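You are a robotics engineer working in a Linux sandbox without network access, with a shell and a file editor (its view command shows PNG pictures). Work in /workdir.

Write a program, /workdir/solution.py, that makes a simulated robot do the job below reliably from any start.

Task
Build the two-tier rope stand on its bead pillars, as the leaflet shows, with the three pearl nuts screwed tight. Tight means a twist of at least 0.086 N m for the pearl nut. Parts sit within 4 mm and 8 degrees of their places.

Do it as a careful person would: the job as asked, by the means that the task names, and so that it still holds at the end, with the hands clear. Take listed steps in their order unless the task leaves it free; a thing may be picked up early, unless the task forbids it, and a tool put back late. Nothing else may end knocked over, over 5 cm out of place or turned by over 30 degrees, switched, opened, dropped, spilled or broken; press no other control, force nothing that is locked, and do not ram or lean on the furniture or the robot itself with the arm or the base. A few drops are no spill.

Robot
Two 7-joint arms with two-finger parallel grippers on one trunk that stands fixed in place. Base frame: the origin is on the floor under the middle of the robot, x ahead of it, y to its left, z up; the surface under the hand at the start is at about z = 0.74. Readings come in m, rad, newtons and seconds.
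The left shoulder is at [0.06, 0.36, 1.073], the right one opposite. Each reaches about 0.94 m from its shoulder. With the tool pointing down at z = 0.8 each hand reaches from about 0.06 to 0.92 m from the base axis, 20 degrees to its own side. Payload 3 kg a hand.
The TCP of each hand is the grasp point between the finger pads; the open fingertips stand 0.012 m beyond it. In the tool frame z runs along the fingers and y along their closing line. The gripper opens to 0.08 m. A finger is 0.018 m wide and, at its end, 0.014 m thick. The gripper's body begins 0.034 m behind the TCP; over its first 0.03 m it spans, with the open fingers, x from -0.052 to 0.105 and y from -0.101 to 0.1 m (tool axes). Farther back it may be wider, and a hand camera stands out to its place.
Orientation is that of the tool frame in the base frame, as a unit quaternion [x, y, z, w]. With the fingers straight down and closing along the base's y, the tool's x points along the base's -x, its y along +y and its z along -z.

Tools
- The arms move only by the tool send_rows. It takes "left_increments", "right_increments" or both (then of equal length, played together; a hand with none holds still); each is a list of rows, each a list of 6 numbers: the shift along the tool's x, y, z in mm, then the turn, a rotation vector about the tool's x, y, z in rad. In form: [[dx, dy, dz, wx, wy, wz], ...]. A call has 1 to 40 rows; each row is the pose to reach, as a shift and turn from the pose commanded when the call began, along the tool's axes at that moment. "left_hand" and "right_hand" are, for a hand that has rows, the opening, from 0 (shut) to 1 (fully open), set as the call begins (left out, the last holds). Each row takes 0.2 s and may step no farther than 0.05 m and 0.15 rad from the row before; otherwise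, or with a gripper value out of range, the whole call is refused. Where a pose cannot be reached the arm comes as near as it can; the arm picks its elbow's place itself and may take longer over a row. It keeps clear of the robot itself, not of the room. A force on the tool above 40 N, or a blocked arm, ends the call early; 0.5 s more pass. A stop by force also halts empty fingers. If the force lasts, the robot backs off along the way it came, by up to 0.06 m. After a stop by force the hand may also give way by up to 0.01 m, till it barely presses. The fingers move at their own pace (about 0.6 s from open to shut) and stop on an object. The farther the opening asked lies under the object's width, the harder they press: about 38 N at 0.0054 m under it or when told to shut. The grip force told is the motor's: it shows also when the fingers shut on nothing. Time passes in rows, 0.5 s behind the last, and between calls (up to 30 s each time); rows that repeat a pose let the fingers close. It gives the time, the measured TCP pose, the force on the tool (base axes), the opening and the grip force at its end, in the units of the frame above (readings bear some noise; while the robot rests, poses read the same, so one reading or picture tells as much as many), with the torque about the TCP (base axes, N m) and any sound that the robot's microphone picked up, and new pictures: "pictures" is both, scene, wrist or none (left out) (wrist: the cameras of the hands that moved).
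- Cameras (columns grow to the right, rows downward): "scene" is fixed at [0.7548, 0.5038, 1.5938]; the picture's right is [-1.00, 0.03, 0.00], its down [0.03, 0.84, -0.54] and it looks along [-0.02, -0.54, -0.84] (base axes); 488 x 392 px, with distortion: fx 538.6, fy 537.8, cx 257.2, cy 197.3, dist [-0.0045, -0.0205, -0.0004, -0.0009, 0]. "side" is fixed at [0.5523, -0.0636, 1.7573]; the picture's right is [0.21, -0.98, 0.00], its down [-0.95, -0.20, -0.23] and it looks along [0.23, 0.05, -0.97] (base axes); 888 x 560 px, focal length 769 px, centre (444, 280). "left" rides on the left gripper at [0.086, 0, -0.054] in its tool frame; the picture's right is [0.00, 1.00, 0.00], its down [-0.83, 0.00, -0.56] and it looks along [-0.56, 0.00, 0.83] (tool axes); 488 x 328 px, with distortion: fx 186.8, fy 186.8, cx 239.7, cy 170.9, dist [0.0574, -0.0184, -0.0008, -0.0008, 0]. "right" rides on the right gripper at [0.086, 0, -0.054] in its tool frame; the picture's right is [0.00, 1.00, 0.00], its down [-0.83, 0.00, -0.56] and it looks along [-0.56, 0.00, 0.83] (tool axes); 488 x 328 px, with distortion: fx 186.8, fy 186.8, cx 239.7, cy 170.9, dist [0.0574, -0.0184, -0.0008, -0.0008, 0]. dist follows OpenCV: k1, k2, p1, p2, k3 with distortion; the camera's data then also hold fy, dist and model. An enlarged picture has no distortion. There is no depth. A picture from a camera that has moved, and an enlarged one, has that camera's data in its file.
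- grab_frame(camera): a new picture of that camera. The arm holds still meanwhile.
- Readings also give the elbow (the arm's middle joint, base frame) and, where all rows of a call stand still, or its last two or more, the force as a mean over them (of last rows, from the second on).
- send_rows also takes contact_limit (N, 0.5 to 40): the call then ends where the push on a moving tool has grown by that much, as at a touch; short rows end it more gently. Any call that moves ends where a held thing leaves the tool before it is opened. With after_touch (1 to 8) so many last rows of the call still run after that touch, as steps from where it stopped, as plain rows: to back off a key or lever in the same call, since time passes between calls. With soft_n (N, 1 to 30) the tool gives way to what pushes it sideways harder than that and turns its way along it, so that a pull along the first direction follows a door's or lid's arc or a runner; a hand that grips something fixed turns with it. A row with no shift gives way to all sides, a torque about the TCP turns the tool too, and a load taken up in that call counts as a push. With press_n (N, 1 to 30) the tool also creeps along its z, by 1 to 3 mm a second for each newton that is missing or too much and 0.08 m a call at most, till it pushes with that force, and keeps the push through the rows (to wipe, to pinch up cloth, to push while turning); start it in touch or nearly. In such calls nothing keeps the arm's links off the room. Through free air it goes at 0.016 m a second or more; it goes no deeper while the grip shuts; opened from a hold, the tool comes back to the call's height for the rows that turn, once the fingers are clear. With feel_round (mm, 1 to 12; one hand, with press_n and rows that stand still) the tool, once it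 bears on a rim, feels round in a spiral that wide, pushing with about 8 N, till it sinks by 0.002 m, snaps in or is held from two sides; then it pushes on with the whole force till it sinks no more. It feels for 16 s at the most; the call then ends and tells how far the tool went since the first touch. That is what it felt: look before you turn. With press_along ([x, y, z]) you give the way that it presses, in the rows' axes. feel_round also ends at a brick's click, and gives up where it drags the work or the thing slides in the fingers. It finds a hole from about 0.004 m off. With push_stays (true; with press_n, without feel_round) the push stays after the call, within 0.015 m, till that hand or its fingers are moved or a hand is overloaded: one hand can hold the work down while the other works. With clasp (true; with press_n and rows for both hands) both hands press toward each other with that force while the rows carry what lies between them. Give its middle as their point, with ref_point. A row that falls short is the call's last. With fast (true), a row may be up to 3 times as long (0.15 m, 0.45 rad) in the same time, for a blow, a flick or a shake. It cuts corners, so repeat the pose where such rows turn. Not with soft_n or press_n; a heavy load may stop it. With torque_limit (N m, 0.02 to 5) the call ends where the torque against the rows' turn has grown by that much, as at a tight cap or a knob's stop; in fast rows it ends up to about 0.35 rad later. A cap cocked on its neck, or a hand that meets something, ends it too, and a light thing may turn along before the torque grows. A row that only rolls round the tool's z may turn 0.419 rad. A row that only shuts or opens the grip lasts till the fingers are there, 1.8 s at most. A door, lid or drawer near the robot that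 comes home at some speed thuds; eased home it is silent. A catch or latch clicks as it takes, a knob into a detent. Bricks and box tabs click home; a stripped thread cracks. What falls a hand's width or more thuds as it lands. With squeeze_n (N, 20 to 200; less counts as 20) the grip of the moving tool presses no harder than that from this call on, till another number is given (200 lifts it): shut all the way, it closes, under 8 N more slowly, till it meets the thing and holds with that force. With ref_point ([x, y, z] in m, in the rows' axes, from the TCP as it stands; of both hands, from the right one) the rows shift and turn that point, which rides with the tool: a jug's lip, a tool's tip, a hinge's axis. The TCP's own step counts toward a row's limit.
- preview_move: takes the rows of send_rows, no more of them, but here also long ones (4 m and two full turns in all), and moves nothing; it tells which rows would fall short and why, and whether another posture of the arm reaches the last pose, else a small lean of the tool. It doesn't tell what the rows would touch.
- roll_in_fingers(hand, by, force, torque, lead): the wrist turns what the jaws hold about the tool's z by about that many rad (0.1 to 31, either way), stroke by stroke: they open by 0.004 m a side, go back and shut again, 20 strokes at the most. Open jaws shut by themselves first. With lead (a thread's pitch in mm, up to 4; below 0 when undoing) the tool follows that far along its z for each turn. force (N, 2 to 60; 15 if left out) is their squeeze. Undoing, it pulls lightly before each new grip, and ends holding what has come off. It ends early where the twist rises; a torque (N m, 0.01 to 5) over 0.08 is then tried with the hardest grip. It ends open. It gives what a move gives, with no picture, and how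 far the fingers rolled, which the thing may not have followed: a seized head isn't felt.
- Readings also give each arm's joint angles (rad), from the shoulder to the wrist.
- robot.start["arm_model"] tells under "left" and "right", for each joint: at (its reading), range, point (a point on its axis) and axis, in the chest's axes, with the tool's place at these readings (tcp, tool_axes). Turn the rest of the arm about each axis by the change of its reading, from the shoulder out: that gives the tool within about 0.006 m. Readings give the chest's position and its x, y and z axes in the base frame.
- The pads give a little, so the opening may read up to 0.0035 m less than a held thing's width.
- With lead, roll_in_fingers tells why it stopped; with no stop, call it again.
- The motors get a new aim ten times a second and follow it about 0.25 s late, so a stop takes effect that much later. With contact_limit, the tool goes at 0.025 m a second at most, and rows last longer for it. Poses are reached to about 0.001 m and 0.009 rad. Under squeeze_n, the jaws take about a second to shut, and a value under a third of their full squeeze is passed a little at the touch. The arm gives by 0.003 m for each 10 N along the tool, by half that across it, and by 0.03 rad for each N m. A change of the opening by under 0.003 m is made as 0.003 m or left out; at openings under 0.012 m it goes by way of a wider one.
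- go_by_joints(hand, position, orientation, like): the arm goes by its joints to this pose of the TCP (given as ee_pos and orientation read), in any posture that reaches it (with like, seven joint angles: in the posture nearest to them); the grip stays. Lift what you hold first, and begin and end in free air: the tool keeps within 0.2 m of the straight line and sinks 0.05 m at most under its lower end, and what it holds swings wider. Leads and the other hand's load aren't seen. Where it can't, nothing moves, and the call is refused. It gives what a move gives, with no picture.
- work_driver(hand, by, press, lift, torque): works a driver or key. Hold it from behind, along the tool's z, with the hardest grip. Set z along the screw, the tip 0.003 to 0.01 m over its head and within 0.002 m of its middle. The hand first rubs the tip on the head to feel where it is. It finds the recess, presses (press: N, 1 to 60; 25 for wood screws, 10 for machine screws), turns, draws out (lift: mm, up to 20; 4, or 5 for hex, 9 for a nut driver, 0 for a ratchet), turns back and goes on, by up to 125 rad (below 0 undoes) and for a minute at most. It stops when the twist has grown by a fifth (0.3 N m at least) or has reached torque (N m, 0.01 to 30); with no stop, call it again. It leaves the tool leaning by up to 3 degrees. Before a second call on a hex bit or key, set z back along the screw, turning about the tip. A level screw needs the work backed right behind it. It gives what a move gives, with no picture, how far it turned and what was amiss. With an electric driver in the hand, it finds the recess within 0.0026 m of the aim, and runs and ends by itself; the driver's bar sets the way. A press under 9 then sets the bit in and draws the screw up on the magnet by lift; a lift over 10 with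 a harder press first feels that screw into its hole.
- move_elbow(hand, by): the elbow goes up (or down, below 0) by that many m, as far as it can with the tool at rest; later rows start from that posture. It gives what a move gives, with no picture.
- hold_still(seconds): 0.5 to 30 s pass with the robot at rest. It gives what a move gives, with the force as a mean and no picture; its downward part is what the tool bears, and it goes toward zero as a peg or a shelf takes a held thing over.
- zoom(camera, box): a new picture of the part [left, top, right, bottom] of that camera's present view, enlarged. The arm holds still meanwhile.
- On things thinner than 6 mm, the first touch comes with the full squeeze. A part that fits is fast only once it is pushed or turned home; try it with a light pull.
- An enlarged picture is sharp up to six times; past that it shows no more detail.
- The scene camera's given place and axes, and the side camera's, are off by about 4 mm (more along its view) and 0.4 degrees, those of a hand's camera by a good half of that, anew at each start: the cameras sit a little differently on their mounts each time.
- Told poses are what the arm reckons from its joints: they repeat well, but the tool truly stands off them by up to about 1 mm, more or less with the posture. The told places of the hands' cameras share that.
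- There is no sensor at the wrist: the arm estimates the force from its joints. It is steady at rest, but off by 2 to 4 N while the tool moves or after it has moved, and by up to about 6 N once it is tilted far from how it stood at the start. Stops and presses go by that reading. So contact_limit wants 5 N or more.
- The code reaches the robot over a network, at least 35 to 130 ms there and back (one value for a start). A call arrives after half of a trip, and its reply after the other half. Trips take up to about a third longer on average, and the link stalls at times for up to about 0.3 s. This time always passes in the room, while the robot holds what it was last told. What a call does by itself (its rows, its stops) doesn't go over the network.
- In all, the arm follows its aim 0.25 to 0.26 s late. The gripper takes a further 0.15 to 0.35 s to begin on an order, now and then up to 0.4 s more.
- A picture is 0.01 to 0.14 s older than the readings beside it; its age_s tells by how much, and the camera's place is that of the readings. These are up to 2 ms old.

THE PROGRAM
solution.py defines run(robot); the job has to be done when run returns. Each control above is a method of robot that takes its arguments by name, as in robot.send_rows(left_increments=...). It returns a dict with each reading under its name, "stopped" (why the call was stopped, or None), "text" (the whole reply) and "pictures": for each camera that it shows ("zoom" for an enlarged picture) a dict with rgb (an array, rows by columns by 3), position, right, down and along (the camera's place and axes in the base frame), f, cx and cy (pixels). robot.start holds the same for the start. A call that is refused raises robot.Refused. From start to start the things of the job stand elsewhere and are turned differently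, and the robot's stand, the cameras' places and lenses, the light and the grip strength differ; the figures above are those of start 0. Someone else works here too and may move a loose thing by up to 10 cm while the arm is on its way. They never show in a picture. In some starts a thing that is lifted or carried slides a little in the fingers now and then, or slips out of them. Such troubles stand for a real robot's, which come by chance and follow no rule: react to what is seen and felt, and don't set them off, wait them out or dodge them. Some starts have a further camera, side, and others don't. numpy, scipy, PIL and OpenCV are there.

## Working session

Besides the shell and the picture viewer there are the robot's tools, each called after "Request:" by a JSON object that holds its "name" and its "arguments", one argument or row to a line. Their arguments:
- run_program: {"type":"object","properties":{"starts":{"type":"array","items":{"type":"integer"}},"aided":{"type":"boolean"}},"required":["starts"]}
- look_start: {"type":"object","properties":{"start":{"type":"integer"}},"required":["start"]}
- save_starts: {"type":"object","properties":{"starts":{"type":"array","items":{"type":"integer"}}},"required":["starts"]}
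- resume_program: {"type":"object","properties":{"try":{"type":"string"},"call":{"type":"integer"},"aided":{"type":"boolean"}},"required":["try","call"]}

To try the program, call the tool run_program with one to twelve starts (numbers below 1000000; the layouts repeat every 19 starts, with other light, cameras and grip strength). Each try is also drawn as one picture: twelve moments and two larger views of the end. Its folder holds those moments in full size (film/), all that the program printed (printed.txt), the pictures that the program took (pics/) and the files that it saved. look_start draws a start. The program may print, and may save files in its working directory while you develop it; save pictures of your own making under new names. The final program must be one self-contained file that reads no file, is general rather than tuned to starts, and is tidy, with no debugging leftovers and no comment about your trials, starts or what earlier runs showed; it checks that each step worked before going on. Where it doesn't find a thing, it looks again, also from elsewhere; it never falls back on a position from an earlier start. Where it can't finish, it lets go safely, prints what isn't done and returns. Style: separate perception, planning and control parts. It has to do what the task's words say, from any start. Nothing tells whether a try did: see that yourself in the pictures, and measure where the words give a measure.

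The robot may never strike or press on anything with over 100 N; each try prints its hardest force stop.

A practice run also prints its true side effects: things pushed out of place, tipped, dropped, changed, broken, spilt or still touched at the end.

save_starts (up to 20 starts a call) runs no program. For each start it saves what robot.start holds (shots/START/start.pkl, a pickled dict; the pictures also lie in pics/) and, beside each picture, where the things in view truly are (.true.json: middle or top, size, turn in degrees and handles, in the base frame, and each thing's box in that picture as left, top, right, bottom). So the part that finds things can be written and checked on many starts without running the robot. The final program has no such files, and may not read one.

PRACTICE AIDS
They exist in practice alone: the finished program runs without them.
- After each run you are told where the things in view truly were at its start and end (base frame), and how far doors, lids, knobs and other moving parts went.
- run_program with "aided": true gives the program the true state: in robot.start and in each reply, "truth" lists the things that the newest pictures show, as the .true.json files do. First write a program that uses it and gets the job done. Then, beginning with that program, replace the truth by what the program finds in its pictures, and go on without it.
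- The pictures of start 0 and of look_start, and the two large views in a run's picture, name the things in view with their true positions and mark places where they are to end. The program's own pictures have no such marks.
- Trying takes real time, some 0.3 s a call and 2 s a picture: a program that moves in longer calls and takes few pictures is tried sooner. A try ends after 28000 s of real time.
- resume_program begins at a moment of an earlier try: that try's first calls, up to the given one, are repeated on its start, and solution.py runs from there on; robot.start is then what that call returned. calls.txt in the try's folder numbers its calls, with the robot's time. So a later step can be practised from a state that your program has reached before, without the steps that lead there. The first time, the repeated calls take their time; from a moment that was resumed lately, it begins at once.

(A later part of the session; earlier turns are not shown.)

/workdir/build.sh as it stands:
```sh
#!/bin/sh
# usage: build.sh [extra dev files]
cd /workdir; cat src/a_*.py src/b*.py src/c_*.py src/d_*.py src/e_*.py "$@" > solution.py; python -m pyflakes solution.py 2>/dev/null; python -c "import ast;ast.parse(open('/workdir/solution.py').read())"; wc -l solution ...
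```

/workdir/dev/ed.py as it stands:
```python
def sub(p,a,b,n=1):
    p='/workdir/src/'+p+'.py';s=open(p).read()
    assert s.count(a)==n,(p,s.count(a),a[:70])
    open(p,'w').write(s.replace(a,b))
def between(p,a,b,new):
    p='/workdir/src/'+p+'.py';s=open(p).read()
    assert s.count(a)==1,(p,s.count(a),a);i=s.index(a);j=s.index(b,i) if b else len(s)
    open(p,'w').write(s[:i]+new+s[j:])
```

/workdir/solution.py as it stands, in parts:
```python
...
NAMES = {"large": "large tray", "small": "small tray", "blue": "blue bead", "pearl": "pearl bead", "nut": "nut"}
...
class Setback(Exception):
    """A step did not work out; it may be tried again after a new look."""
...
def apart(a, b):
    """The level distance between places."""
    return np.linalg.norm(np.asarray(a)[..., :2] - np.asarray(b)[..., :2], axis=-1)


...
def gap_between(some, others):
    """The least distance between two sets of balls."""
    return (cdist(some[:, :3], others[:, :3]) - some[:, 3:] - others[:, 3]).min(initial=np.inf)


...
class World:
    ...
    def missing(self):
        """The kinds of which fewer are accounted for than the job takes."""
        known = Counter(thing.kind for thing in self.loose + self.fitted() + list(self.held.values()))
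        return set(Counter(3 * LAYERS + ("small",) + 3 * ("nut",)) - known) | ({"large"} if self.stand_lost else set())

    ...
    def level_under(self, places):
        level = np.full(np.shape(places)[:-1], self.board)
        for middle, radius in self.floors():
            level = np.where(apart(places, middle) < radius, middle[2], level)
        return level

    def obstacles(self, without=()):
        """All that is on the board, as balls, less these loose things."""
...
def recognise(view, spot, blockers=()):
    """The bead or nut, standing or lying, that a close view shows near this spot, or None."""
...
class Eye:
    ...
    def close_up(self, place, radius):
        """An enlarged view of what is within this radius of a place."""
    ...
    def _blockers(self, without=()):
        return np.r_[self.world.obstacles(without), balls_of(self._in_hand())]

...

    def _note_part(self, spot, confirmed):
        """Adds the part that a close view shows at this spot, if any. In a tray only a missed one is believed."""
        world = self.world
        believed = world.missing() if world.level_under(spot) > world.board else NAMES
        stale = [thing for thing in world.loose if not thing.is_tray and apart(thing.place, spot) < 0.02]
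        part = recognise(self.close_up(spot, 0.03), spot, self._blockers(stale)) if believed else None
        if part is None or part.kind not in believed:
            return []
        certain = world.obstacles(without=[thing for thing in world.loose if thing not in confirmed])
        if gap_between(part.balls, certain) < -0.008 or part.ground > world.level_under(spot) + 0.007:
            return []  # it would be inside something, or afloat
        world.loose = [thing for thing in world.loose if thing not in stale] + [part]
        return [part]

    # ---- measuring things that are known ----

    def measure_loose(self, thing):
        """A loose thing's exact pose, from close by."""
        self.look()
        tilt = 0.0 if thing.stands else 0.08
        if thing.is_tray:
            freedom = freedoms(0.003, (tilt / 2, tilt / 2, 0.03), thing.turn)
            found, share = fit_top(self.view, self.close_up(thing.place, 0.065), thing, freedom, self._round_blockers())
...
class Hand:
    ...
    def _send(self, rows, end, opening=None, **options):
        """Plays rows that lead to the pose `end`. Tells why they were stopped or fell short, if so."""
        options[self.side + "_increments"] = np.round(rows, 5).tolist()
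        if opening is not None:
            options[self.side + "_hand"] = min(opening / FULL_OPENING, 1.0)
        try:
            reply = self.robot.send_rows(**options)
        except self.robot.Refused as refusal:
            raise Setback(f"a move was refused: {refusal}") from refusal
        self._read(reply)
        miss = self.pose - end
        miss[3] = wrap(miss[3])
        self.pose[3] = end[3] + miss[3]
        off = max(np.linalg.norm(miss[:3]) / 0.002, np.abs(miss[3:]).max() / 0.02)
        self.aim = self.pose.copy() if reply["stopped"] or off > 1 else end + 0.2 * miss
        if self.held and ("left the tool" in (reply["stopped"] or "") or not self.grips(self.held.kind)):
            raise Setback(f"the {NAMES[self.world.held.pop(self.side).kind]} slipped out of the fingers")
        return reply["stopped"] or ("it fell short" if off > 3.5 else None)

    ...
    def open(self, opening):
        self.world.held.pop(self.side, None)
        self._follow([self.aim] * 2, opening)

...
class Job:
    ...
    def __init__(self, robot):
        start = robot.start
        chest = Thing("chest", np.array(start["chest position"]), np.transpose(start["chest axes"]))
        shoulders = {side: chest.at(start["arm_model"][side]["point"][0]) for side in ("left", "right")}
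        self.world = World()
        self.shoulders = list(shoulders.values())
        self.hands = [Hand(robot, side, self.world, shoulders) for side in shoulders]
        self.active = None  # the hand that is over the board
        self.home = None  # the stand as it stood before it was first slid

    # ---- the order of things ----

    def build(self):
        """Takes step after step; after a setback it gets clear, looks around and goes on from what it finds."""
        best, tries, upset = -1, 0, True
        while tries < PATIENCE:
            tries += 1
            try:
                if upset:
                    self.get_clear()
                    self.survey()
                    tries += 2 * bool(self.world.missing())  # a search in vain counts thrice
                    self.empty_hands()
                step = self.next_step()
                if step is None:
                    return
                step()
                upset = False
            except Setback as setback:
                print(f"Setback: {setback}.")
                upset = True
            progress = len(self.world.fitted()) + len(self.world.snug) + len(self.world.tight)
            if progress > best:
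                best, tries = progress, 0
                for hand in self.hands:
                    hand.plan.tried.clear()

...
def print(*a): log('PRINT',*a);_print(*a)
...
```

View /workdir/view/a.png

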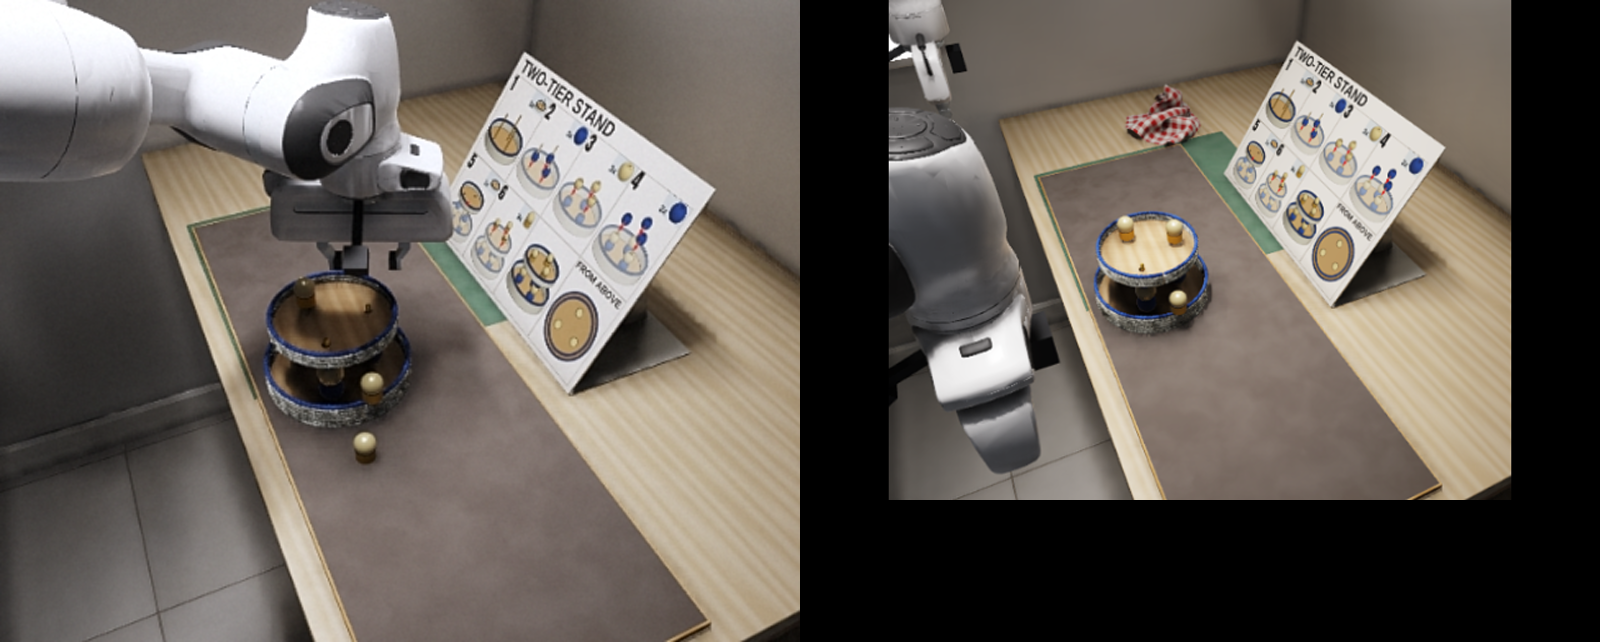

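```bash
cd /workdir; grep -lE "crack" runs/02[0-7]_*/log.txt; python3 - <<'EOF'
import sys;sys.path.insert(0,'dev')
from ed import *
between('b4_eye','    def _note_part(','    # ---- measuring things','''    def _note_part(self, spot, confirmed):
        """Adds the part that a close view shows at this spot, if any. In a tray only a missed one is believed."""
        world = self.world
        believed = world.missing() if world.level_under(spot) > world.board else NAMES
        unconfirmed = [thing for thing in world.loose if thing not in confirmed]
        stale = [thing for thing in unconfirmed if not thing.is_tray and apart(thing.place, spot) < 0.02]
        part = recognise(self.close_up(spot, 0.03), spot, self._blockers(stale)) if believed else None
        if part is None or part.kind not in believed:
            return []
        afloat = part.ground > world.level_under(spot) + 0.007
        if afloat or gap_between(part.balls, world.obstacles(without=unconfirmed)) < -0.008:
            return []
        world.loose = [thing for thing in world.loose if thing not in stale] + [part]
        return [part]

''')
sub('d_hand','''        try:
            reply = self.robot.send_rows(**options)
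        except self.robot.Refused as refusal:
            raise Setback(f"a move was refused: {refusal}") from refusal
''','''        reply = self.robot.send_rows(**options)
''')
sub('e_job','''        self.home = None  # the stand as it stood before it was first slid
''','''        self.home = None  # the stand as it stood before it was first slid
        self.setbacks = (Setback, robot.Refused, ValueError, cv2.error)  # the last two: a picture that nothing fits
''')
sub('e_job','except Setback as setback:','except self.setbacks as setback:',2)
EOF
./build.sh; python3 dev/lint.py; grep -nE "#" solution.py | grep -vE "====|----" | cut -c1-170; grep -nE "open\(['\"]|pickle|truth|imread|imwrite|start [0-9]|trial|debug|TODO" solution.py
```

```text
1861 solution.py
unused top {'run'}
unused local grasp {'held'}
19:# The parts and the hand
23:LAYERS = ("blue", "pearl", "blue")  # the leaflet's order of beads, from below
30:TIGHT = 0.086  # N m
32:# Of the trays: the blue rope's centre line, and the top of the floor.
38:# The height of each thing's place over the ground, when it stands and when it lies on its side.
44:FINGERTIP = 0.012  # how far the fingers reach beyond the TCP
166:    stand: Thing = None  # the large tray with its rods
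169:    held: dict = field(default_factory=dict)  # by hand, in its tool frame
173:    nut_turn: dict = field(default_factory=dict)  # by rod: how far its nut has been turned
175:    tight: dict = field(default_factory=dict)  # by rod: the twist that its nut took
259:    [(-0.026, -0.104, -0.110), (0.026, 0.104, -0.034)],  # palm
260:    [(-0.053, -0.018, -0.100), (-0.026, 0.018, -0.048)],  # block on its back
261:    [(0.072, -0.015, -0.085), (0.110, 0.015, -0.046)],  # camera
262:    [(0.026, -0.007, -0.110), (0.072, 0.007, -0.065)],  # its stalk
263:    [(-0.075, -0.090, -0.250), (0.075, 0.090, -0.110)],  # wrist
268:# Perception: pictures, and fitting outlines to their edges
304:        self.free = self.usable.copy()  # less the fingers
377:    normals: np.ndarray  # in the picture, as complex numbers
378:    blue: np.ndarray  # where the inside is known to be the bluer side
436:    # A shrinking random search finds the right edges among all others.
451:    # Weighted least squares then settles it between the pixels.
468:# Perception: what the parts look like
485:# Edges of one fingertip in the tool frame, y counted from the pad.
577:# Perception: finding and measuring the parts
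580:BLUE = 0.25  # log(blue / red) above which a colour counts as blue
582:SIGHT = 0.42  # beyond this distance a hand's camera shows too little of a bead
623:        if np.linalg.norm(np.subtract(*np.median(hues, 1))) > 0.04:  # a shadow has the hue of what is around it
753:# Perception: a hand's camera
756:SURE = 0.4  # the share of an outline that has to lie on edges
921:        if covers:  # only a part of the rim shows beside a tray in the hand
965:# Planning
968:ARM_SPAN = 0.703  # from shoulder to wrist, with the elbow still a little bent
970:YAW_MIDDLE, YAW_PLAY = np.radians(47), np.radians(155)  # the last joint's range about the arm's bearing
971:INWARD_LEAN = np.radians(16)  # how far the fingers may point back towards the shoulder
974:PARKING = np.array([0.46, 0.33, 0.98])  # where the left hand waits while the right one works, and mirrored
977:# By kind: the opening to come with, how far back the hand looks first, and where its fingertips pinch a wall.
982:STAGING = 0.018  # how far over a rod's tip a part is aimed
1056:        self.tried = []  # poses that have not helped since the job last got on
1240:        unavoidable = max(rise - 0.042, 0.0)  # the rod's tip then comes to the palm
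1266:            if like is None:  # a bead or nut rights itself from a small tilt
1309:# Control: one hand
1312:GRIP_WIDTH = {"blue": 0.028, "pearl": 0.028, "nut": 0.0245, "large": 0.0075, "small": 0.0075}  # as it reads
1313:GIVE = 0.0003  # of the arm along the tool, for each newton
1314:PLAIN_POSTURE = [0.0, -0.3, 0.0, 2.6, 0.0, 0.8, 0.0]  # joint angles with the elbow straight over the shoulder
1433:# Control: the steps of the job
1436:PATIENCE = 14  # steps in a row that may pass without the job getting on
1439:# From where the left hand looks around (x, y, yaw), and mirrored the right one.
1443:NUT_GRIP = 0.0085  # of the TCP over the pearl's middle, so that the open fingers pass over the tray's rim
1446:FREE_TURN = 2 * np.pi * THREAD_TRAVEL / THREAD_PITCH - 3.0  # a nut is sure to run freely for so long
1447:PRESSING = {"press_n": 10, "push_stays": True}  # keeps the stand from turning with a nut
1448:SLIP_SINK = 0.0009  # a nip sinks by more than this only if the fingers slip round the nut
1462:        self.active = None  # the hand that is over the board
1463:        self.home = None  # the stand as it stood before it was first slid
1464:        self.setbacks = (Setback, robot.Refused, ValueError, cv2.error)  # the last two: a picture that nothing fits
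1477:                    tries += 2 * bool(self.world.missing())  # a search in vain counts thrice
1751:        if seat.kind == "nut":  # it is to touch the thread
1836:        outward = world.stand.yaw + rod * THIRD  # so turned, the fingers keep away from the rim
442:        trials = random.multivariate_normal(np.zeros(count), spread, 700)
443:        merit = -0.004 * ((change + trials) ** 2).sum(1)
445:            moves = np.tensordot(trials, motion, 1)
447:        best = trials[np.argsort(merit)[-14:]]
```

```bash
cd /workdir; sed -i 's/\btrials\b/draws/g' src/b1_view.py; ./build.sh; python3 - <<'EOF'
import re
s=open('/workdir/solution.py').read()
print([s[:m.start()].count('\n') for m in re.finditer(r'\n\n\n\n',s)], 'trailing ws', len(re.findall(r' +\n',s)))
for m in re.finditer(r'# =+\n# (.*)\n# =+\n',s): print(repr(s[m.start()-4:m.start()]),m.group(1),repr(s[m.end():m.end()+6]))
EOF
python3 dev/lint.py; python3 -c "import solution"; rm -rf __pycache__ old/src_028; cp -r src old/src_028; md5sum solution.py
```

```text
1861 solution.py
[] trailing ws 0
'on\n\n' The parts and the hand '\nNAMES'
')\n\n\n' Perception: pictures, and fitting outlines to their edges '\ndef s'
'0\n\n\n' Perception: what the parts look like '\ndef l'
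')\n\n\n' Perception: finding and measuring the parts '\nBLUE '
')\n\n\n' Perception: a hand's camera '\nSURE '
'e\n\n\n' Planning '\nARM_S'
')\n\n\n' Control: one hand '\nGRIP_'
')\n\n\n' Control: the steps of the job '\nPATIE'
unused top {'run'}
unused local grasp {'held'}
c2b5a744809ce34ed7c46ecd3b036d20  solution.py
```

Request:
{"name": "run_program", "arguments": {
  "starts": [2001,2002,2003,2004,2005,2006,2007,2008,2009,2010,2011,2012]
}}

```text
start 2001: the program ran to its end; ended at 906 s after 696 calls; force stops 0; side effects: none; picture: runs/028_start2001/film.png
truly, at the start (base frame, m): large rope tray middle [0.789, -0.059, 0.801], turned -89.0 degrees; small rope tray middle [0.812, -0.274, 0.76], turned -89.0 degrees; pillar bead middle [0.851, 0.102, 0.762], turned -89.0 degrees; pillar bead middle [0.78, 0.171, 0.762], turned -89.0 degrees; pillar bead middle [0.709, 0.24, 0.762], turned -89.0 degrees; pillar pearl middle [0.781, 0.101, 0.762], turned -89.0 degrees; pillar pearl middle [0.71, 0.17, 0.762], turned -89.0 degrees; pillar pearl middle [0.849, 0.242, 0.762], turned -89.0 degrees; pillar bead middle [0.711, 0.1, 0.762], turned -89.0 degrees; pillar bead middle [0.85, 0.172, 0.762], turned -89.0 degrees; pillar bead middle [0.779, 0.241, 0.762], turned -89.0 degrees; pearl nut middle [0.676, -0.211, 0.767], turned -89.0 degrees; pearl nut middle [0.677, -0.286, 0.767], turned -89.0 degrees; pearl nut middle [0.678, -0.361, 0.767], turned -89.0 degrees; brown work board middle [0.744, -0.06, 0.744], turned -89.0 degrees
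truly, at the end (base frame, m): large rope tray middle [0.787, -0.058, 0.801], turned -89.0 degrees; small rope tray middle [0.787, -0.058, 0.848], turned -90.0 degrees; pillar bead middle [0.831, -0.058, 0.824], turned -91.0 degrees; pillar bead middle [0.766, -0.096, 0.824], turned -91.0 degrees; pillar bead middle [0.765, -0.096, 0.772], turned -87.0 degrees; pillar pearl middle [0.831, -0.058, 0.798], turned -17.0 degrees; pillar pearl middle [0.766, -0.096, 0.798], turned -91.0 degrees; pillar pearl middle [0.765, -0.02, 0.798], turned -84.0 degrees; pillar bead middle [0.765, -0.02, 0.772], turned -90.0 degrees; pillar bead middle [0.765, -0.02, 0.824], turned -90.0 degrees; pillar bead middle [0.832, -0.057, 0.772], turned -91.0 degrees; pearl nut middle [0.766, -0.096, 0.861], turned 20.0 degrees; pearl nut middle [0.831, -0.057, 0.861], turned -116.0 degrees; pearl nut middle [0.765, -0.02, 0.861], turned -111.0 degrees
Setback: the pearl bead slipped out of the fingers.
Setback: the nut slipped out of the fingers.
Setback: no clear way for the right hand.
The stand is built; its nuts took 0.22, 0.27, 0.25 N m.

start 2002: the program ran to its end; ended at 808 s after 628 calls; force stops 0; side effects: none; picture: runs/028_start2002/film.png
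truly, at the start (base frame, m): large rope tray middle [0.8, -0.05, 0.801], turned -90.0 degrees; small rope tray middle [0.82, -0.265, 0.76], turned -90.0 degrees; pillar bead middle [0.865, 0.11, 0.762], turned -90.0 degrees; pillar bead middle [0.795, 0.18, 0.762], turned -90.0 degrees; pillar bead middle [0.725, 0.25, 0.762], turned -90.0 degrees; pillar pearl middle [0.795, 0.11, 0.762], turned -90.0 degrees; pillar pearl middle [0.725, 0.18, 0.762], turned -90.0 degrees; pillar pearl middle [0.865, 0.25, 0.762], turned -90.0 degrees; pillar bead middle [0.725, 0.11, 0.762], turned -90.0 degrees; pillar bead middle [0.865, 0.18, 0.762], turned -90.0 degrees; pillar bead middle [0.795, 0.25, 0.762], turned -90.0 degrees; pearl nut middle [0.685, -0.2, 0.767], turned -90.0 degrees; pearl nut middle [0.685, -0.275, 0.767], turned -90.0 degrees; pearl nut middle [0.685, -0.35, 0.767], turned -90.0 degrees; brown work board middle [0.755, -0.05, 0.744], turned -90.0 degrees
truly, at the end (base frame, m): large rope tray middle [0.801, -0.051, 0.801], turned -91.0 degrees; small rope tray middle [0.801, -0.051, 0.848], turned -91.0 degrees; pillar bead middle [0.845, -0.052, 0.824], turned -91.0 degrees; pillar bead middle [0.78, -0.012, 0.772], turned -89.0 degrees; pillar bead middle [0.779, -0.089, 0.772], turned -91.0 degrees; pillar pearl middle [0.779, -0.013, 0.798], turned -91.0 degrees; pillar pearl middle [0.779, -0.089, 0.798], turned -89.0 degrees; pillar pearl middle [0.845, -0.051, 0.798], turned 166.0 degrees; pillar bead middle [0.779, -0.088, 0.824], turned -91.0 degrees; pillar bead middle [0.78, -0.013, 0.824], turned -91.0 degrees; pillar bead middle [0.844, -0.051, 0.772], turned -92.0 degrees; pearl nut middle [0.779, -0.089, 0.861], turned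 -119.0 degrees; pearl nut middle [0.845, -0.051, 0.861], turned -117.0 degrees; pearl nut middle [0.78, -0.012, 0.861], turned -116.0 degrees
Setback: there is no room to take the blue bead this way.
The stand is built; its nuts took 0.24, 0.36, 0.32 N m.

start 2003: the program ran to its end; ended at 819 s after 625 calls; force stops 0; side effects: none; picture: runs/028_start2003/film.png
truly, at the start (base frame, m): large rope tray middle [0.8, -0.05, 0.801], turned -90.0 degrees; small rope tray middle [0.82, -0.265, 0.76], turned -90.0 degrees; pillar bead middle [0.865, 0.11, 0.762], turned -90.0 degrees; pillar bead middle [0.795, 0.18, 0.762], turned -90.0 degrees; pillar bead middle [0.725, 0.25, 0.762], turned -90.0 degrees; pillar pearl middle [0.795, 0.11, 0.762], turned -90.0 degrees; pillar pearl middle [0.725, 0.18, 0.762], turned -90.0 degrees; pillar pearl middle [0.865, 0.25, 0.762], turned -90.0 degrees; pillar bead middle [0.725, 0.11, 0.762], turned -90.0 degrees; pillar bead middle [0.865, 0.18, 0.762], turned -90.0 degrees; pillar bead middle [0.795, 0.25, 0.762], turned -90.0 degrees; pearl nut middle [0.685, -0.2, 0.767], turned -90.0 degrees; pearl nut middle [0.685, -0.275, 0.767], turned -90.0 degrees; pearl nut middle [0.685, -0.35, 0.767], turned -90.0 degrees; brown work board middle [0.755, -0.05, 0.744], turned -90.0 degrees
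truly, at the end (base frame, m): large rope tray middle [0.799, -0.049, 0.801], turned -90.0 degrees; small rope tray middle [0.799, -0.049, 0.848], turned -90.0 degrees; pillar bead middle [0.843, -0.049, 0.824], turned -90.0 degrees; pillar bead middle [0.778, -0.087, 0.824], turned -88.0 degrees; pillar bead middle [0.777, -0.087, 0.772], turned -90.0 degrees; pillar pearl middle [0.777, -0.012, 0.798], turned -89.0 degrees; pillar pearl middle [0.777, -0.087, 0.798], turned -107.0 degrees; pillar pearl middle [0.843, -0.048, 0.798], turned -91.0 degrees; pillar bead middle [0.777, -0.012, 0.772], turned -91.0 degrees; pillar bead middle [0.777, -0.011, 0.824], turned -89.0 degrees; pillar bead middle [0.842, -0.049, 0.772], turned -90.0 degrees; pearl nut middle [0.777, -0.087, 0.861], turned -114.0 degrees; pearl nut middle [0.843, -0.049, 0.861], turned -105.0 degrees; pearl nut middle [0.777, -0.011, 0.861], turned -113.0 degrees
Setback: the blue bead is not where it was.
The stand is built; its nuts took 0.41, 0.39, 0.28 N m.

start 2004: the program ran to its end; ended at 829 s after 628 calls; force stops 0; side effects: none; picture: runs/028_start2004/film.png
truly, at the start (base frame, m): large rope tray middle [0.795, -0.053, 0.801], turned -89.0 degrees; small rope tray middle [0.819, -0.267, 0.76], turned -89.0 degrees; pillar bead middle [0.857, 0.108, 0.762], turned -89.0 degrees; pillar bead middle [0.786, 0.177, 0.762], turned -89.0 degrees; pillar bead middle [0.715, 0.246, 0.762], turned -89.0 degrees; pillar pearl middle [0.787, 0.107, 0.762], turned -89.0 degrees; pillar pearl middle [0.716, 0.176, 0.762], turned -89.0 degrees; pillar pearl middle [0.855, 0.248, 0.762], turned -89.0 degrees; pillar bead middle [0.717, 0.106, 0.762],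 turned -89.0 degrees; pillar bead middle [0.856, 0.178, 0.762], turned -89.0 degrees; pillar bead middle [0.785, 0.247, 0.762], turned -89.0 degrees; pearl nut middle [0.683, -0.205, 0.767], turned -89.0 degrees; pearl nut middle [0.684, -0.28, 0.767], turned -89.0 degrees; pearl nut middle [0.686, -0.355, 0.767], turned -89.0 degrees; brown work board middle [0.75, -0.054, 0.744], turned -89.0 degrees
truly, at the end (base frame, m): large rope tray middle [0.795, -0.052, 0.801], turned -90.0 degrees; small rope tray middle [0.794, -0.052, 0.848], turned -90.0 degrees; pillar bead middle [0.839, -0.052, 0.824], turned -90.0 degrees; pillar bead middle [0.773, -0.091, 0.824], turned -89.0 degrees; pillar bead middle [0.773, -0.09, 0.772], turned -89.0 degrees; pillar pearl middle [0.772, -0.014, 0.798], turned -90.0 degrees; pillar pearl middle [0.774, -0.09, 0.798], turned -90.0 degrees; pillar pearl middle [0.839, -0.052, 0.798], turned -90.0 degrees; pillar bead middle [0.773, -0.014, 0.772], turned -90.0 degrees; pillar bead middle [0.773, -0.015, 0.824], turned -89.0 degrees; pillar bead middle [0.839, -0.053, 0.772], turned -86.0 degrees; pearl nut middle [0.773, -0.091, 0.861], turned -116.0 degrees; pearl nut middle [0.839, -0.052, 0.861], turned -113.0 degrees; pearl nut middle [0.773, -0.014, 0.861], turned -114.0 degrees
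Setback: the fingers met something beside the pearl bead.
The stand is built; its nuts took 0.24, 0.31, 0.27 N m.

start 2005: the program ran to its end; ended at 804 s after 626 calls; force stops 0; side effects: none; picture: runs/028_start2005/film.png
truly, at the start (base frame, m): large rope tray middle [0.798, -0.056, 0.801], turned -90.0 degrees; small rope tray middle [0.817, -0.271, 0.76], turned -90.0 degrees; pillar bead middle [0.863, 0.104, 0.762], turned -90.0 degrees; pillar bead middle [0.793, 0.174, 0.762], turned -90.0 degrees; pillar bead middle [0.723, 0.244, 0.762], turned -90.0 degrees; pillar pearl middle [0.793, 0.104, 0.762], turned -90.0 degrees; pillar pearl middle [0.723, 0.174, 0.762], turned -90.0 degrees; pillar pearl middle [0.863, 0.244, 0.762], turned -90.0 degrees; pillar bead middle [0.723, 0.104, 0.762], turned -90.0 degrees; pillar bead middle [0.863, 0.174, 0.762], turned -90.0 degrees; pillar bead middle [0.793, 0.244, 0.762], turned -90.0 degrees; pearl nut middle [0.682, -0.206, 0.767], turned -90.0 degrees; pearl nut middle [0.682, -0.281, 0.767], turned -90.0 degrees; pearl nut middle [0.682, -0.356, 0.767], turned -90.0 degrees; brown work board middle [0.753, -0.056, 0.744], turned -90.0 degrees
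truly, at the end (base frame, m): large rope tray middle [0.798, -0.055, 0.801], turned -90.0 degrees; small rope tray middle [0.797, -0.055, 0.848], turned -90.0 degrees; pillar bead middle [0.841, -0.056, 0.824], turned -91.0 degrees; pillar bead middle [0.775, -0.093, 0.824], turned -91.0 degrees; pillar bead middle [0.776, -0.093, 0.772], turned -88.0 degrees; pillar pearl middle [0.777, -0.017, 0.798], turned -88.0 degrees; pillar pearl middle [0.775, -0.093, 0.798], turned -91.0 degrees; pillar pearl middle [0.842, -0.056, 0.798], turned -83.0 degrees; pillar bead middle [0.841, -0.055, 0.772], turned -90.0 degrees; pillar bead middle [0.776, -0.017, 0.824], turned -100.0 degrees; pillar bead middle [0.776, -0.017, 0.772], turned -89.0 degrees; pearl nut middle [0.776, -0.093, 0.861], turned -106.0 degrees; pearl nut middle [0.842, -0.055, 0.861], turned -124.0 degrees; pearl nut middle [0.776, -0.017, 0.861], turned -115.0 degrees
The stand is built; its nuts took 0.36, 0.45, 0.22 N m.

start 2006: the program ran to its end; ended at 308 s after 169 calls; force stops 0; side effects: none; picture: runs/028_start2006/film.png
truly, at the start (base frame, m): large rope tray middle [0.8, -0.05, 0.801], turned -90.0 degrees; small rope tray middle [0.82, -0.265, 0.76], turned -90.0 degrees; pillar bead middle [0.865, 0.11, 0.762], turned -90.0 degrees; pillar bead middle [0.795, 0.18, 0.762], turned -90.0 degrees; pillar bead middle [0.725, 0.25, 0.762], turned -90.0 degrees; pillar pearl middle [0.795, 0.11, 0.762], turned -90.0 degrees; pillar pearl middle [0.725, 0.18, 0.762], turned -90.0 degrees; pillar pearl middle [0.865, 0.25, 0.762], turned -90.0 degrees; pillar bead middle [0.725, 0.11, 0.762], turned -90.0 degrees; pillar bead middle [0.865, 0.18,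 0.762], turned -90.0 degrees; pillar bead middle [0.795, 0.25, 0.762], turned -90.0 degrees; pearl nut middle [0.685, -0.2, 0.767], turned -90.0 degrees; pearl nut middle [0.685, -0.275, 0.767], turned -90.0 degrees; pearl nut middle [0.685, -0.35, 0.767], turned -90.0 degrees; brown work board middle [0.755, -0.05, 0.744], turned -90.0 degrees
truly, at the end (base frame, m): large rope tray middle [0.699, -0.023, 0.801], turned -90.0 degrees; small rope tray middle [0.82, -0.265, 0.76], turned -90.0 degrees; pillar bead middle [0.865, 0.11, 0.762], turned -90.0 degrees; pillar bead middle [0.795, 0.18, 0.762], turned -90.0 degrees; pillar bead middle [0.676, -0.061, 0.772], turned -89.0 degrees; pillar pearl middle [0.676, -0.062, 0.798], turned -130.0 degrees; pillar pearl middle [0.762, 0.007, 0.772], turned -1.0 degrees; pillar pearl middle [0.677, 0.015, 0.798], turned -87.0 degrees; pillar bead middle [0.676, 0.015, 0.772], turned -93.0 degrees; pillar bead middle [0.865, 0.18, 0.762], turned -90.0 degrees; pillar bead middle [0.743, -0.024, 0.772], turned -91.0 degrees; pearl nut middle [0.685, -0.2, 0.767], turned -90.0 degrees; pearl nut middle [0.685, -0.275, 0.767], turned -90.0 degrees; pearl nut middle [0.685, -0.35, 0.767], turned -90.0 degrees
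Setback: the pearl bead slipped out of the fingers.
Setback: the pearl bead cannot be taken hold of.
Setback: the pearl bead cannot be taken hold of.
Setback: the pearl bead cannot be taken hold of.
Setback: the pearl bead cannot be taken hold of.
Setback: the pearl bead cannot be taken hold of.
Setback: the pearl bead cannot be taken hold of.
Setback: the pearl bead cannot be taken hold of.
Setback: the pearl bead cannot be taken hold of.
Setback: the pearl bead cannot be taken hold of.
Setback: the pearl bead cannot be taken hold of.
Setback: the pearl bead cannot be taken hold of.
Setback: the pearl bead cannot be taken hold of.
Setback: the pearl bead cannot be taken hold of.
Setback: the pearl bead cannot be taken hold of.
Not done: 4 bead(s) not threaded, 1 small tray not put on, 3 nut(s) not screwed tight.

start 2007: the program ran to its end; ended at 790 s after 640 calls; force stops 0; side effects: none; picture: runs/028_start2007/film.png
truly, at the start (base frame, m): large rope tray middle [0.785, -0.05, 0.801], turned -90.0 degrees; small rope tray middle [0.805, -0.265, 0.76], turned -90.0 degrees; pillar bead middle [0.85, 0.11, 0.762], turned -90.0 degrees; pillar bead middle [0.78, 0.18, 0.762], turned -90.0 degrees; pillar bead middle [0.71, 0.25, 0.762], turned -90.0 degrees; pillar pearl middle [0.78, 0.11, 0.762], turned -90.0 degrees; pillar pearl middle [0.71, 0.18, 0.762], turned -90.0 degrees; pillar pearl middle [0.85, 0.25, 0.762], turned -90.0 degrees; pillar bead middle [0.71, 0.11, 0.762], turned -90.0 degrees; pillar bead middle [0.85, 0.18, 0.762], turned -90.0 degrees; pillar bead middle [0.78, 0.25, 0.762], turned -90.0 degrees; pearl nut middle [0.67, -0.2, 0.767], turned -90.0 degrees; pearl nut middle [0.67, -0.275, 0.767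], turned -90.0 degrees; pearl nut middle [0.67, -0.35, 0.767], turned -90.0 degrees; brown work board middle [0.74, -0.05, 0.744], turned -90.0 degrees
truly, at the end (base frame, m): large rope tray middle [0.786, -0.049, 0.801], turned -90.0 degrees; small rope tray middle [0.785, -0.049, 0.848], turned -90.0 degrees; pillar bead middle [0.83, -0.049, 0.824], turned -96.0 degrees; pillar bead middle [0.764, -0.088, 0.824], turned -81.0 degrees; pillar bead middle [0.763, -0.088, 0.772], turned -91.0 degrees; pillar pearl middle [0.764, -0.011, 0.798], turned -97.0 degrees; pillar pearl middle [0.764, -0.087, 0.798], turned -93.0 degrees; pillar pearl middle [0.83, -0.049, 0.798], turned -82.0 degrees; pillar bead middle [0.763, -0.011, 0.772], turned -76.0 degrees; pillar bead middle [0.763, -0.011, 0.824], turned -89.0 degrees; pillar bead middle [0.829, -0.049, 0.772], turned -90.0 degrees; pearl nut middle [0.764, -0.088, 0.861], turned -118.0 degrees; pearl nut middle [0.83, -0.049, 0.861], turned -117.0 degrees; pearl nut middle [0.763, -0.011, 0.861], turned -80.0 degrees
Setback: the blue bead slipped out of the fingers.
The stand is built; its nuts took 0.23, 0.25, 0.30 N m.

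start 2008: the program ran to its end; ended at 839 s after 638 calls; force stops 0; side effects: none; picture: runs/028_start2008/film.png
truly, at the start (base frame, m): large rope tray middle [0.8, -0.05, 0.801], turned -90.0 degrees; small rope tray middle [0.82, -0.265, 0.76], turned -90.0 degrees; pillar bead middle [0.865, 0.11, 0.762], turned -90.0 degrees; pillar bead middle [0.795, 0.18, 0.762], turned -90.0 degrees; pillar bead middle [0.725, 0.25, 0.762], turned -90.0 degrees; pillar pearl middle [0.795, 0.11, 0.762], turned -90.0 degrees; pillar pearl middle [0.725, 0.18, 0.762], turned -90.0 degrees; pillar pearl middle [0.865, 0.25, 0.762], turned -90.0 degrees; pillar bead middle [0.725, 0.11, 0.762], turned -90.0 degrees; pillar bead middle [0.865, 0.18, 0.762], turned -90.0 degrees; pillar bead middle [0.795, 0.25, 0.762], turned -90.0 degrees; pearl nut middle [0.685, -0.2, 0.767], turned -90.0 degrees; pearl nut middle [0.685, -0.275, 0.767], turned -90.0 degrees; pearl nut middle [0.685, -0.35, 0.767], turned -90.0 degrees; brown work board middle [0.755, -0.05, 0.744], turned -90.0 degrees
truly, at the end (base frame, m): large rope tray middle [0.802, -0.051, 0.801], turned -91.0 degrees; small rope tray middle [0.801, -0.051, 0.848], turned -91.0 degrees; pillar bead middle [0.845, -0.052, 0.824], turned -91.0 degrees; pillar bead middle [0.778, -0.089, 0.824], turned -89.0 degrees; pillar bead middle [0.779, -0.089, 0.772], turned -84.0 degrees; pillar pearl middle [0.78, -0.012, 0.798], turned -91.0 degrees; pillar pearl middle [0.779, -0.089, 0.798], turned -91.0 degrees; pillar pearl middle [0.845, -0.051, 0.798], turned -90.0 degrees; pillar bead middle [0.845, -0.051, 0.772], turned -91.0 degrees; pillar bead middle [0.779, -0.012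, 0.824], turned -90.0 degrees; pillar bead middle [0.78, -0.013, 0.772], turned -90.0 degrees; pearl nut middle [0.779, -0.089, 0.861], turned -123.0 degrees; pearl nut middle [0.846, -0.051, 0.861], turned -121.0 degrees; pearl nut middle [0.78, -0.013, 0.861], turned -115.0 degrees
Setback: the blue bead is not where it was.
The stand is built; its nuts took 0.38, 0.39, 0.22 N m.

start 2009: the program ran to its end; ended at 823 s after 662 calls; force stops 0; side effects: none; picture: runs/028_start2009/film.png
truly, at the start (base frame, m): large rope tray middle [0.788, -0.051, 0.801], turned -90.0 degrees; small rope tray middle [0.807, -0.266, 0.76], turned -90.0 degrees; pillar bead middle [0.854, 0.109, 0.762], turned -90.0 degrees; pillar bead middle [0.785, 0.179, 0.762], turned -90.0 degrees; pillar bead middle [0.715, 0.249, 0.762], turned -90.0 degrees; pillar pearl middle [0.784, 0.109, 0.762], turned -90.0 degrees; pillar pearl middle [0.715, 0.179, 0.762], turned -90.0 degrees; pillar pearl middle [0.855, 0.249, 0.762], turned -90.0 degrees; pillar bead middle [0.714, 0.109, 0.762], turned -90.0 degrees; pillar bead middle [0.855, 0.179, 0.762], turned -90.0 degrees; pillar bead middle [0.785, 0.249, 0.762], turned -90.0 degrees; pearl nut middle [0.672, -0.2, 0.767], turned -90.0 degrees; pearl nut middle [0.672, -0.275, 0.767], turned -90.0 degrees; pearl nut middle [0.671, -0.35, 0.767], turned -90.0 degrees; brown work board middle [0.743, -0.051, 0.744], turned -90.0 degrees
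truly, at the end (base frame, m): large rope tray middle [0.788, -0.051, 0.801], turned -91.0 degrees; small rope tray middle [0.788, -0.051, 0.848], turned -91.0 degrees; pillar bead middle [0.833, -0.051, 0.824], turned -91.0 degrees; pillar bead middle [0.765, -0.089, 0.824], turned -91.0 degrees; pillar bead middle [0.765, -0.088, 0.772], turned -91.0 degrees; pillar pearl middle [0.766, -0.013, 0.798], turned -92.0 degrees; pillar pearl middle [0.766, -0.089, 0.798], turned -93.0 degrees; pillar pearl middle [0.833, -0.051, 0.798], turned -90.0 degrees; pillar bead middle [0.832, -0.051, 0.772], turned -90.0 degrees; pillar bead middle [0.767, -0.013, 0.824], turned -92.0 degrees; pillar bead middle [0.766, -0.012, 0.772], turned -90.0 degrees; pearl nut middle [0.766, -0.088, 0.861], turned -117.0 degrees; pearl nut middle [0.832, -0.051, 0.861], turned -118.0 degrees; pearl nut middle [0.766, -0.012, 0.861], turned -115.0 degrees
Setback: the nut is not tight yet.
The stand is built; its nuts took 0.32, 0.27, 0.20 N m.

start 2010: the program ran to its end; ended at 789 s after 624 calls; force stops 0; side effects: none; picture: runs/028_start2010/film.png
truly, at the start (base frame, m): large rope tray middle [0.8, -0.05, 0.801], turned -90.0 degrees; small rope tray middle [0.82, -0.265, 0.76], turned -90.0 degrees; pillar bead middle [0.865, 0.11, 0.762], turned -90.0 degrees; pillar bead middle [0.795, 0.18, 0.762], turned -90.0 degrees; pillar bead middle [0.725, 0.25, 0.762], turned -90.0 degrees; pillar pearl middle [0.795, 0.11, 0.762], turned -90.0 degrees; pillar pearl middle [0.725, 0.18, 0.762], turned -90.0 degrees; pillar pearl middle [0.865, 0.25, 0.762], turned -90.0 degrees; pillar bead middle [0.725, 0.11, 0.762], turned -90.0 degrees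; pillar bead middle [0.865, 0.18, 0.762], turned -90.0 degrees; pillar bead middle [0.795, 0.25, 0.762], turned -90.0 degrees; pearl nut middle [0.685, -0.2, 0.767], turned -90.0 degrees; pearl nut middle [0.685, -0.275, 0.767], turned -90.0 degrees; pearl nut middle [0.685, -0.35, 0.767], turned -90.0 degrees; brown work board middle [0.755, -0.05, 0.744], turned -90.0 degrees
truly, at the end (base frame, m): large rope tray middle [0.8, -0.048, 0.801], turned -90.0 degrees; small rope tray middle [0.799, -0.049, 0.848], turned -90.0 degrees; pillar bead middle [0.844, -0.048, 0.824], turned -90.0 degrees; pillar bead middle [0.778, -0.087, 0.824], turned -89.0 degrees; pillar bead middle [0.778, -0.086, 0.772], turned -90.0 degrees; pillar pearl middle [0.778, -0.01, 0.798], turned -90.0 degrees; pillar pearl middle [0.778, -0.087, 0.798], turned -89.0 degrees; pillar pearl middle [0.844, -0.048, 0.798], turned -90.0 degrees; pillar bead middle [0.778, -0.011, 0.772], turned -90.0 degrees; pillar bead middle [0.779, -0.01, 0.824], turned -90.0 degrees; pillar bead middle [0.844, -0.048, 0.772], turned -87.0 degrees; pearl nut middle [0.778, -0.087, 0.861], turned -109.0 degrees; pearl nut middle [0.844, -0.048, 0.861], turned -120.0 degrees; pearl nut middle [0.778, -0.01, 0.861], turned -116.0 degrees
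The stand is built; its nuts took 0.35, 0.34, 0.44 N m.

start 2011: the program ran to its end; ended at 793 s after 633 calls; force stops 0; side effects: none; picture: runs/028_start2011/film.png
truly, at the start (base frame, m): large rope tray middle [0.8, -0.063, 0.801], turned -91.0 degrees; small rope tray middle [0.818, -0.278, 0.76], turned -91.0 degrees; pillar bead middle [0.867, 0.097, 0.762], turned -91.0 degrees; pillar bead middle [0.798, 0.167, 0.762], turned -91.0 degrees; pillar bead middle [0.728, 0.238, 0.762], turned -91.0 degrees; pillar pearl middle [0.797, 0.097, 0.762], turned -91.0 degrees; pillar pearl middle [0.728, 0.168, 0.762], turned -91.0 degrees; pillar pearl middle [0.868, 0.237, 0.762], turned -91.0 degrees; pillar bead middle [0.727, 0.098, 0.762], turned -91.0 degrees; pillar bead middle [0.868, 0.167, 0.762], turned -91.0 degrees; pillar bead middle [0.798, 0.237, 0.762], turned -91.0 degrees; pearl nut middle [0.684, -0.211, 0.767], turned -91.0 degrees; pearl nut middle [0.683, -0.286, 0.767], turned -91.0 degrees; pearl nut middle [0.682, -0.361, 0.767], turned -91.0 degrees; brown work board middle [0.755, -0.062, 0.744], turned -91.0 degrees
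truly, at the end (base frame, m): large rope tray middle [0.8, -0.063, 0.801], turned -91.0 degrees; small rope tray middle [0.799, -0.063, 0.848], turned -91.0 degrees; pillar bead middle [0.844, -0.064, 0.824], turned -92.0 degrees; pillar bead middle [0.777, -0.101, 0.824], turned -91.0 degrees; pillar bead middle [0.776, -0.101, 0.772], turned -90.0 degrees; pillar pearl middle [0.778, -0.025, 0.798], turned -92.0 degrees; pillar pearl middle [0.777, -0.101, 0.798], turned -63.0 degrees; pillar pearl middle [0.844, -0.064, 0.798], turned -91.0 degrees; pillar bead middle [0.843, -0.063, 0.772], turned -91.0 degrees; pillar bead middle [0.779, -0.025, 0.824], turned -91.0 degrees; pillar bead middle [0.778, -0.025, 0.772], turned -91.0 degrees; pearl nut middle [0.777, -0.1, 0.861], turned -118.0 degrees; pearl nut middle [0.844, -0.064, 0.861], turned -119.0 degrees; pearl nut middle [0.779, -0.024, 0.861], turned -117.0 degrees
The stand is built; its nuts took 0.23, 0.31, 0.24 N m.

start 2012: the program ran to its end; ended at 788 s after 637 calls; force stops 0; side effects: none; picture: runs/028_start2012/film.png
truly, at the start (base frame, m): large rope tray middle [0.789, -0.055, 0.801], turned -90.0 degrees; small rope tray middle [0.808, -0.27, 0.76], turned -90.0 degrees; pillar bead middle [0.855, 0.105, 0.762], turned -90.0 degrees; pillar bead middle [0.785, 0.175, 0.762], turned -90.0 degrees; pillar bead middle [0.716, 0.246, 0.762], turned -90.0 degrees; pillar pearl middle [0.785, 0.105, 0.762], turned -90.0 degrees; pillar pearl middle [0.715, 0.176, 0.762], turned -90.0 degrees; pillar pearl middle [0.856, 0.245, 0.762], turned -90.0 degrees; pillar bead middle [0.715, 0.106, 0.762], turned -90.0 degrees; pillar bead middle [0.855, 0.175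, 0.762], turned -90.0 degrees; pillar bead middle [0.786, 0.245, 0.762], turned -90.0 degrees; pearl nut middle [0.673, -0.204, 0.767], turned -90.0 degrees; pearl nut middle [0.673, -0.279, 0.767], turned -90.0 degrees; pearl nut middle [0.672, -0.354, 0.767], turned -90.0 degrees; brown work board middle [0.744, -0.055, 0.744], turned -90.0 degrees
truly, at the end (base frame, m): large rope tray middle [0.789, -0.054, 0.801], turned -91.0 degrees; small rope tray middle [0.789, -0.054, 0.848], turned -91.0 degrees; pillar bead middle [0.833, -0.054, 0.824], turned -91.0 degrees; pillar bead middle [0.767, -0.092, 0.824], turned -91.0 degrees; pillar bead middle [0.766, -0.091, 0.772], turned -91.0 degrees; pillar pearl middle [0.767, -0.015, 0.798], turned -92.0 degrees; pillar pearl middle [0.766, -0.091, 0.798], turned -92.0 degrees; pillar pearl middle [0.834, -0.055, 0.798], turned -87.0 degrees; pillar bead middle [0.769, -0.015, 0.772], turned -92.0 degrees; pillar bead middle [0.767, -0.016, 0.824], turned -90.0 degrees; pillar bead middle [0.832, -0.055, 0.772], turned -91.0 degrees; pearl nut middle [0.767, -0.091, 0.861], turned -116.0 degrees; pearl nut middle [0.833, -0.054, 0.861], turned -116.0 degrees; pearl nut middle [0.768, -0.015, 0.861], turned -118.0 degrees
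Setback: there is no room to take the small tray this way.
The stand is built; its nuts took 0.22, 0.23, 0.47 N m.
```

```bash
cd /workdir && md5sum solution.py && wc -l solution.py && ls runs | tail -15 && ls runs/028_start2006 runs/028_start2012
```

```text
c2b5a744809ce34ed7c46ecd3b036d20  solution.py
1861 solution.py
027_start148
027_start149
027_start150
028_start2001
028_start2002
028_start2003
028_start2004
028_start2005
028_start2006
028_start2007
028_start2008
028_start2009
028_start2010
028_start2011
028_start2012
runs/028_start2006:
calls.txt
film
film.png
pics
printed.txt
solution.py

runs/028_start2012:
calls.txt
film
film.png
pics
printed.txt
solution.py
```

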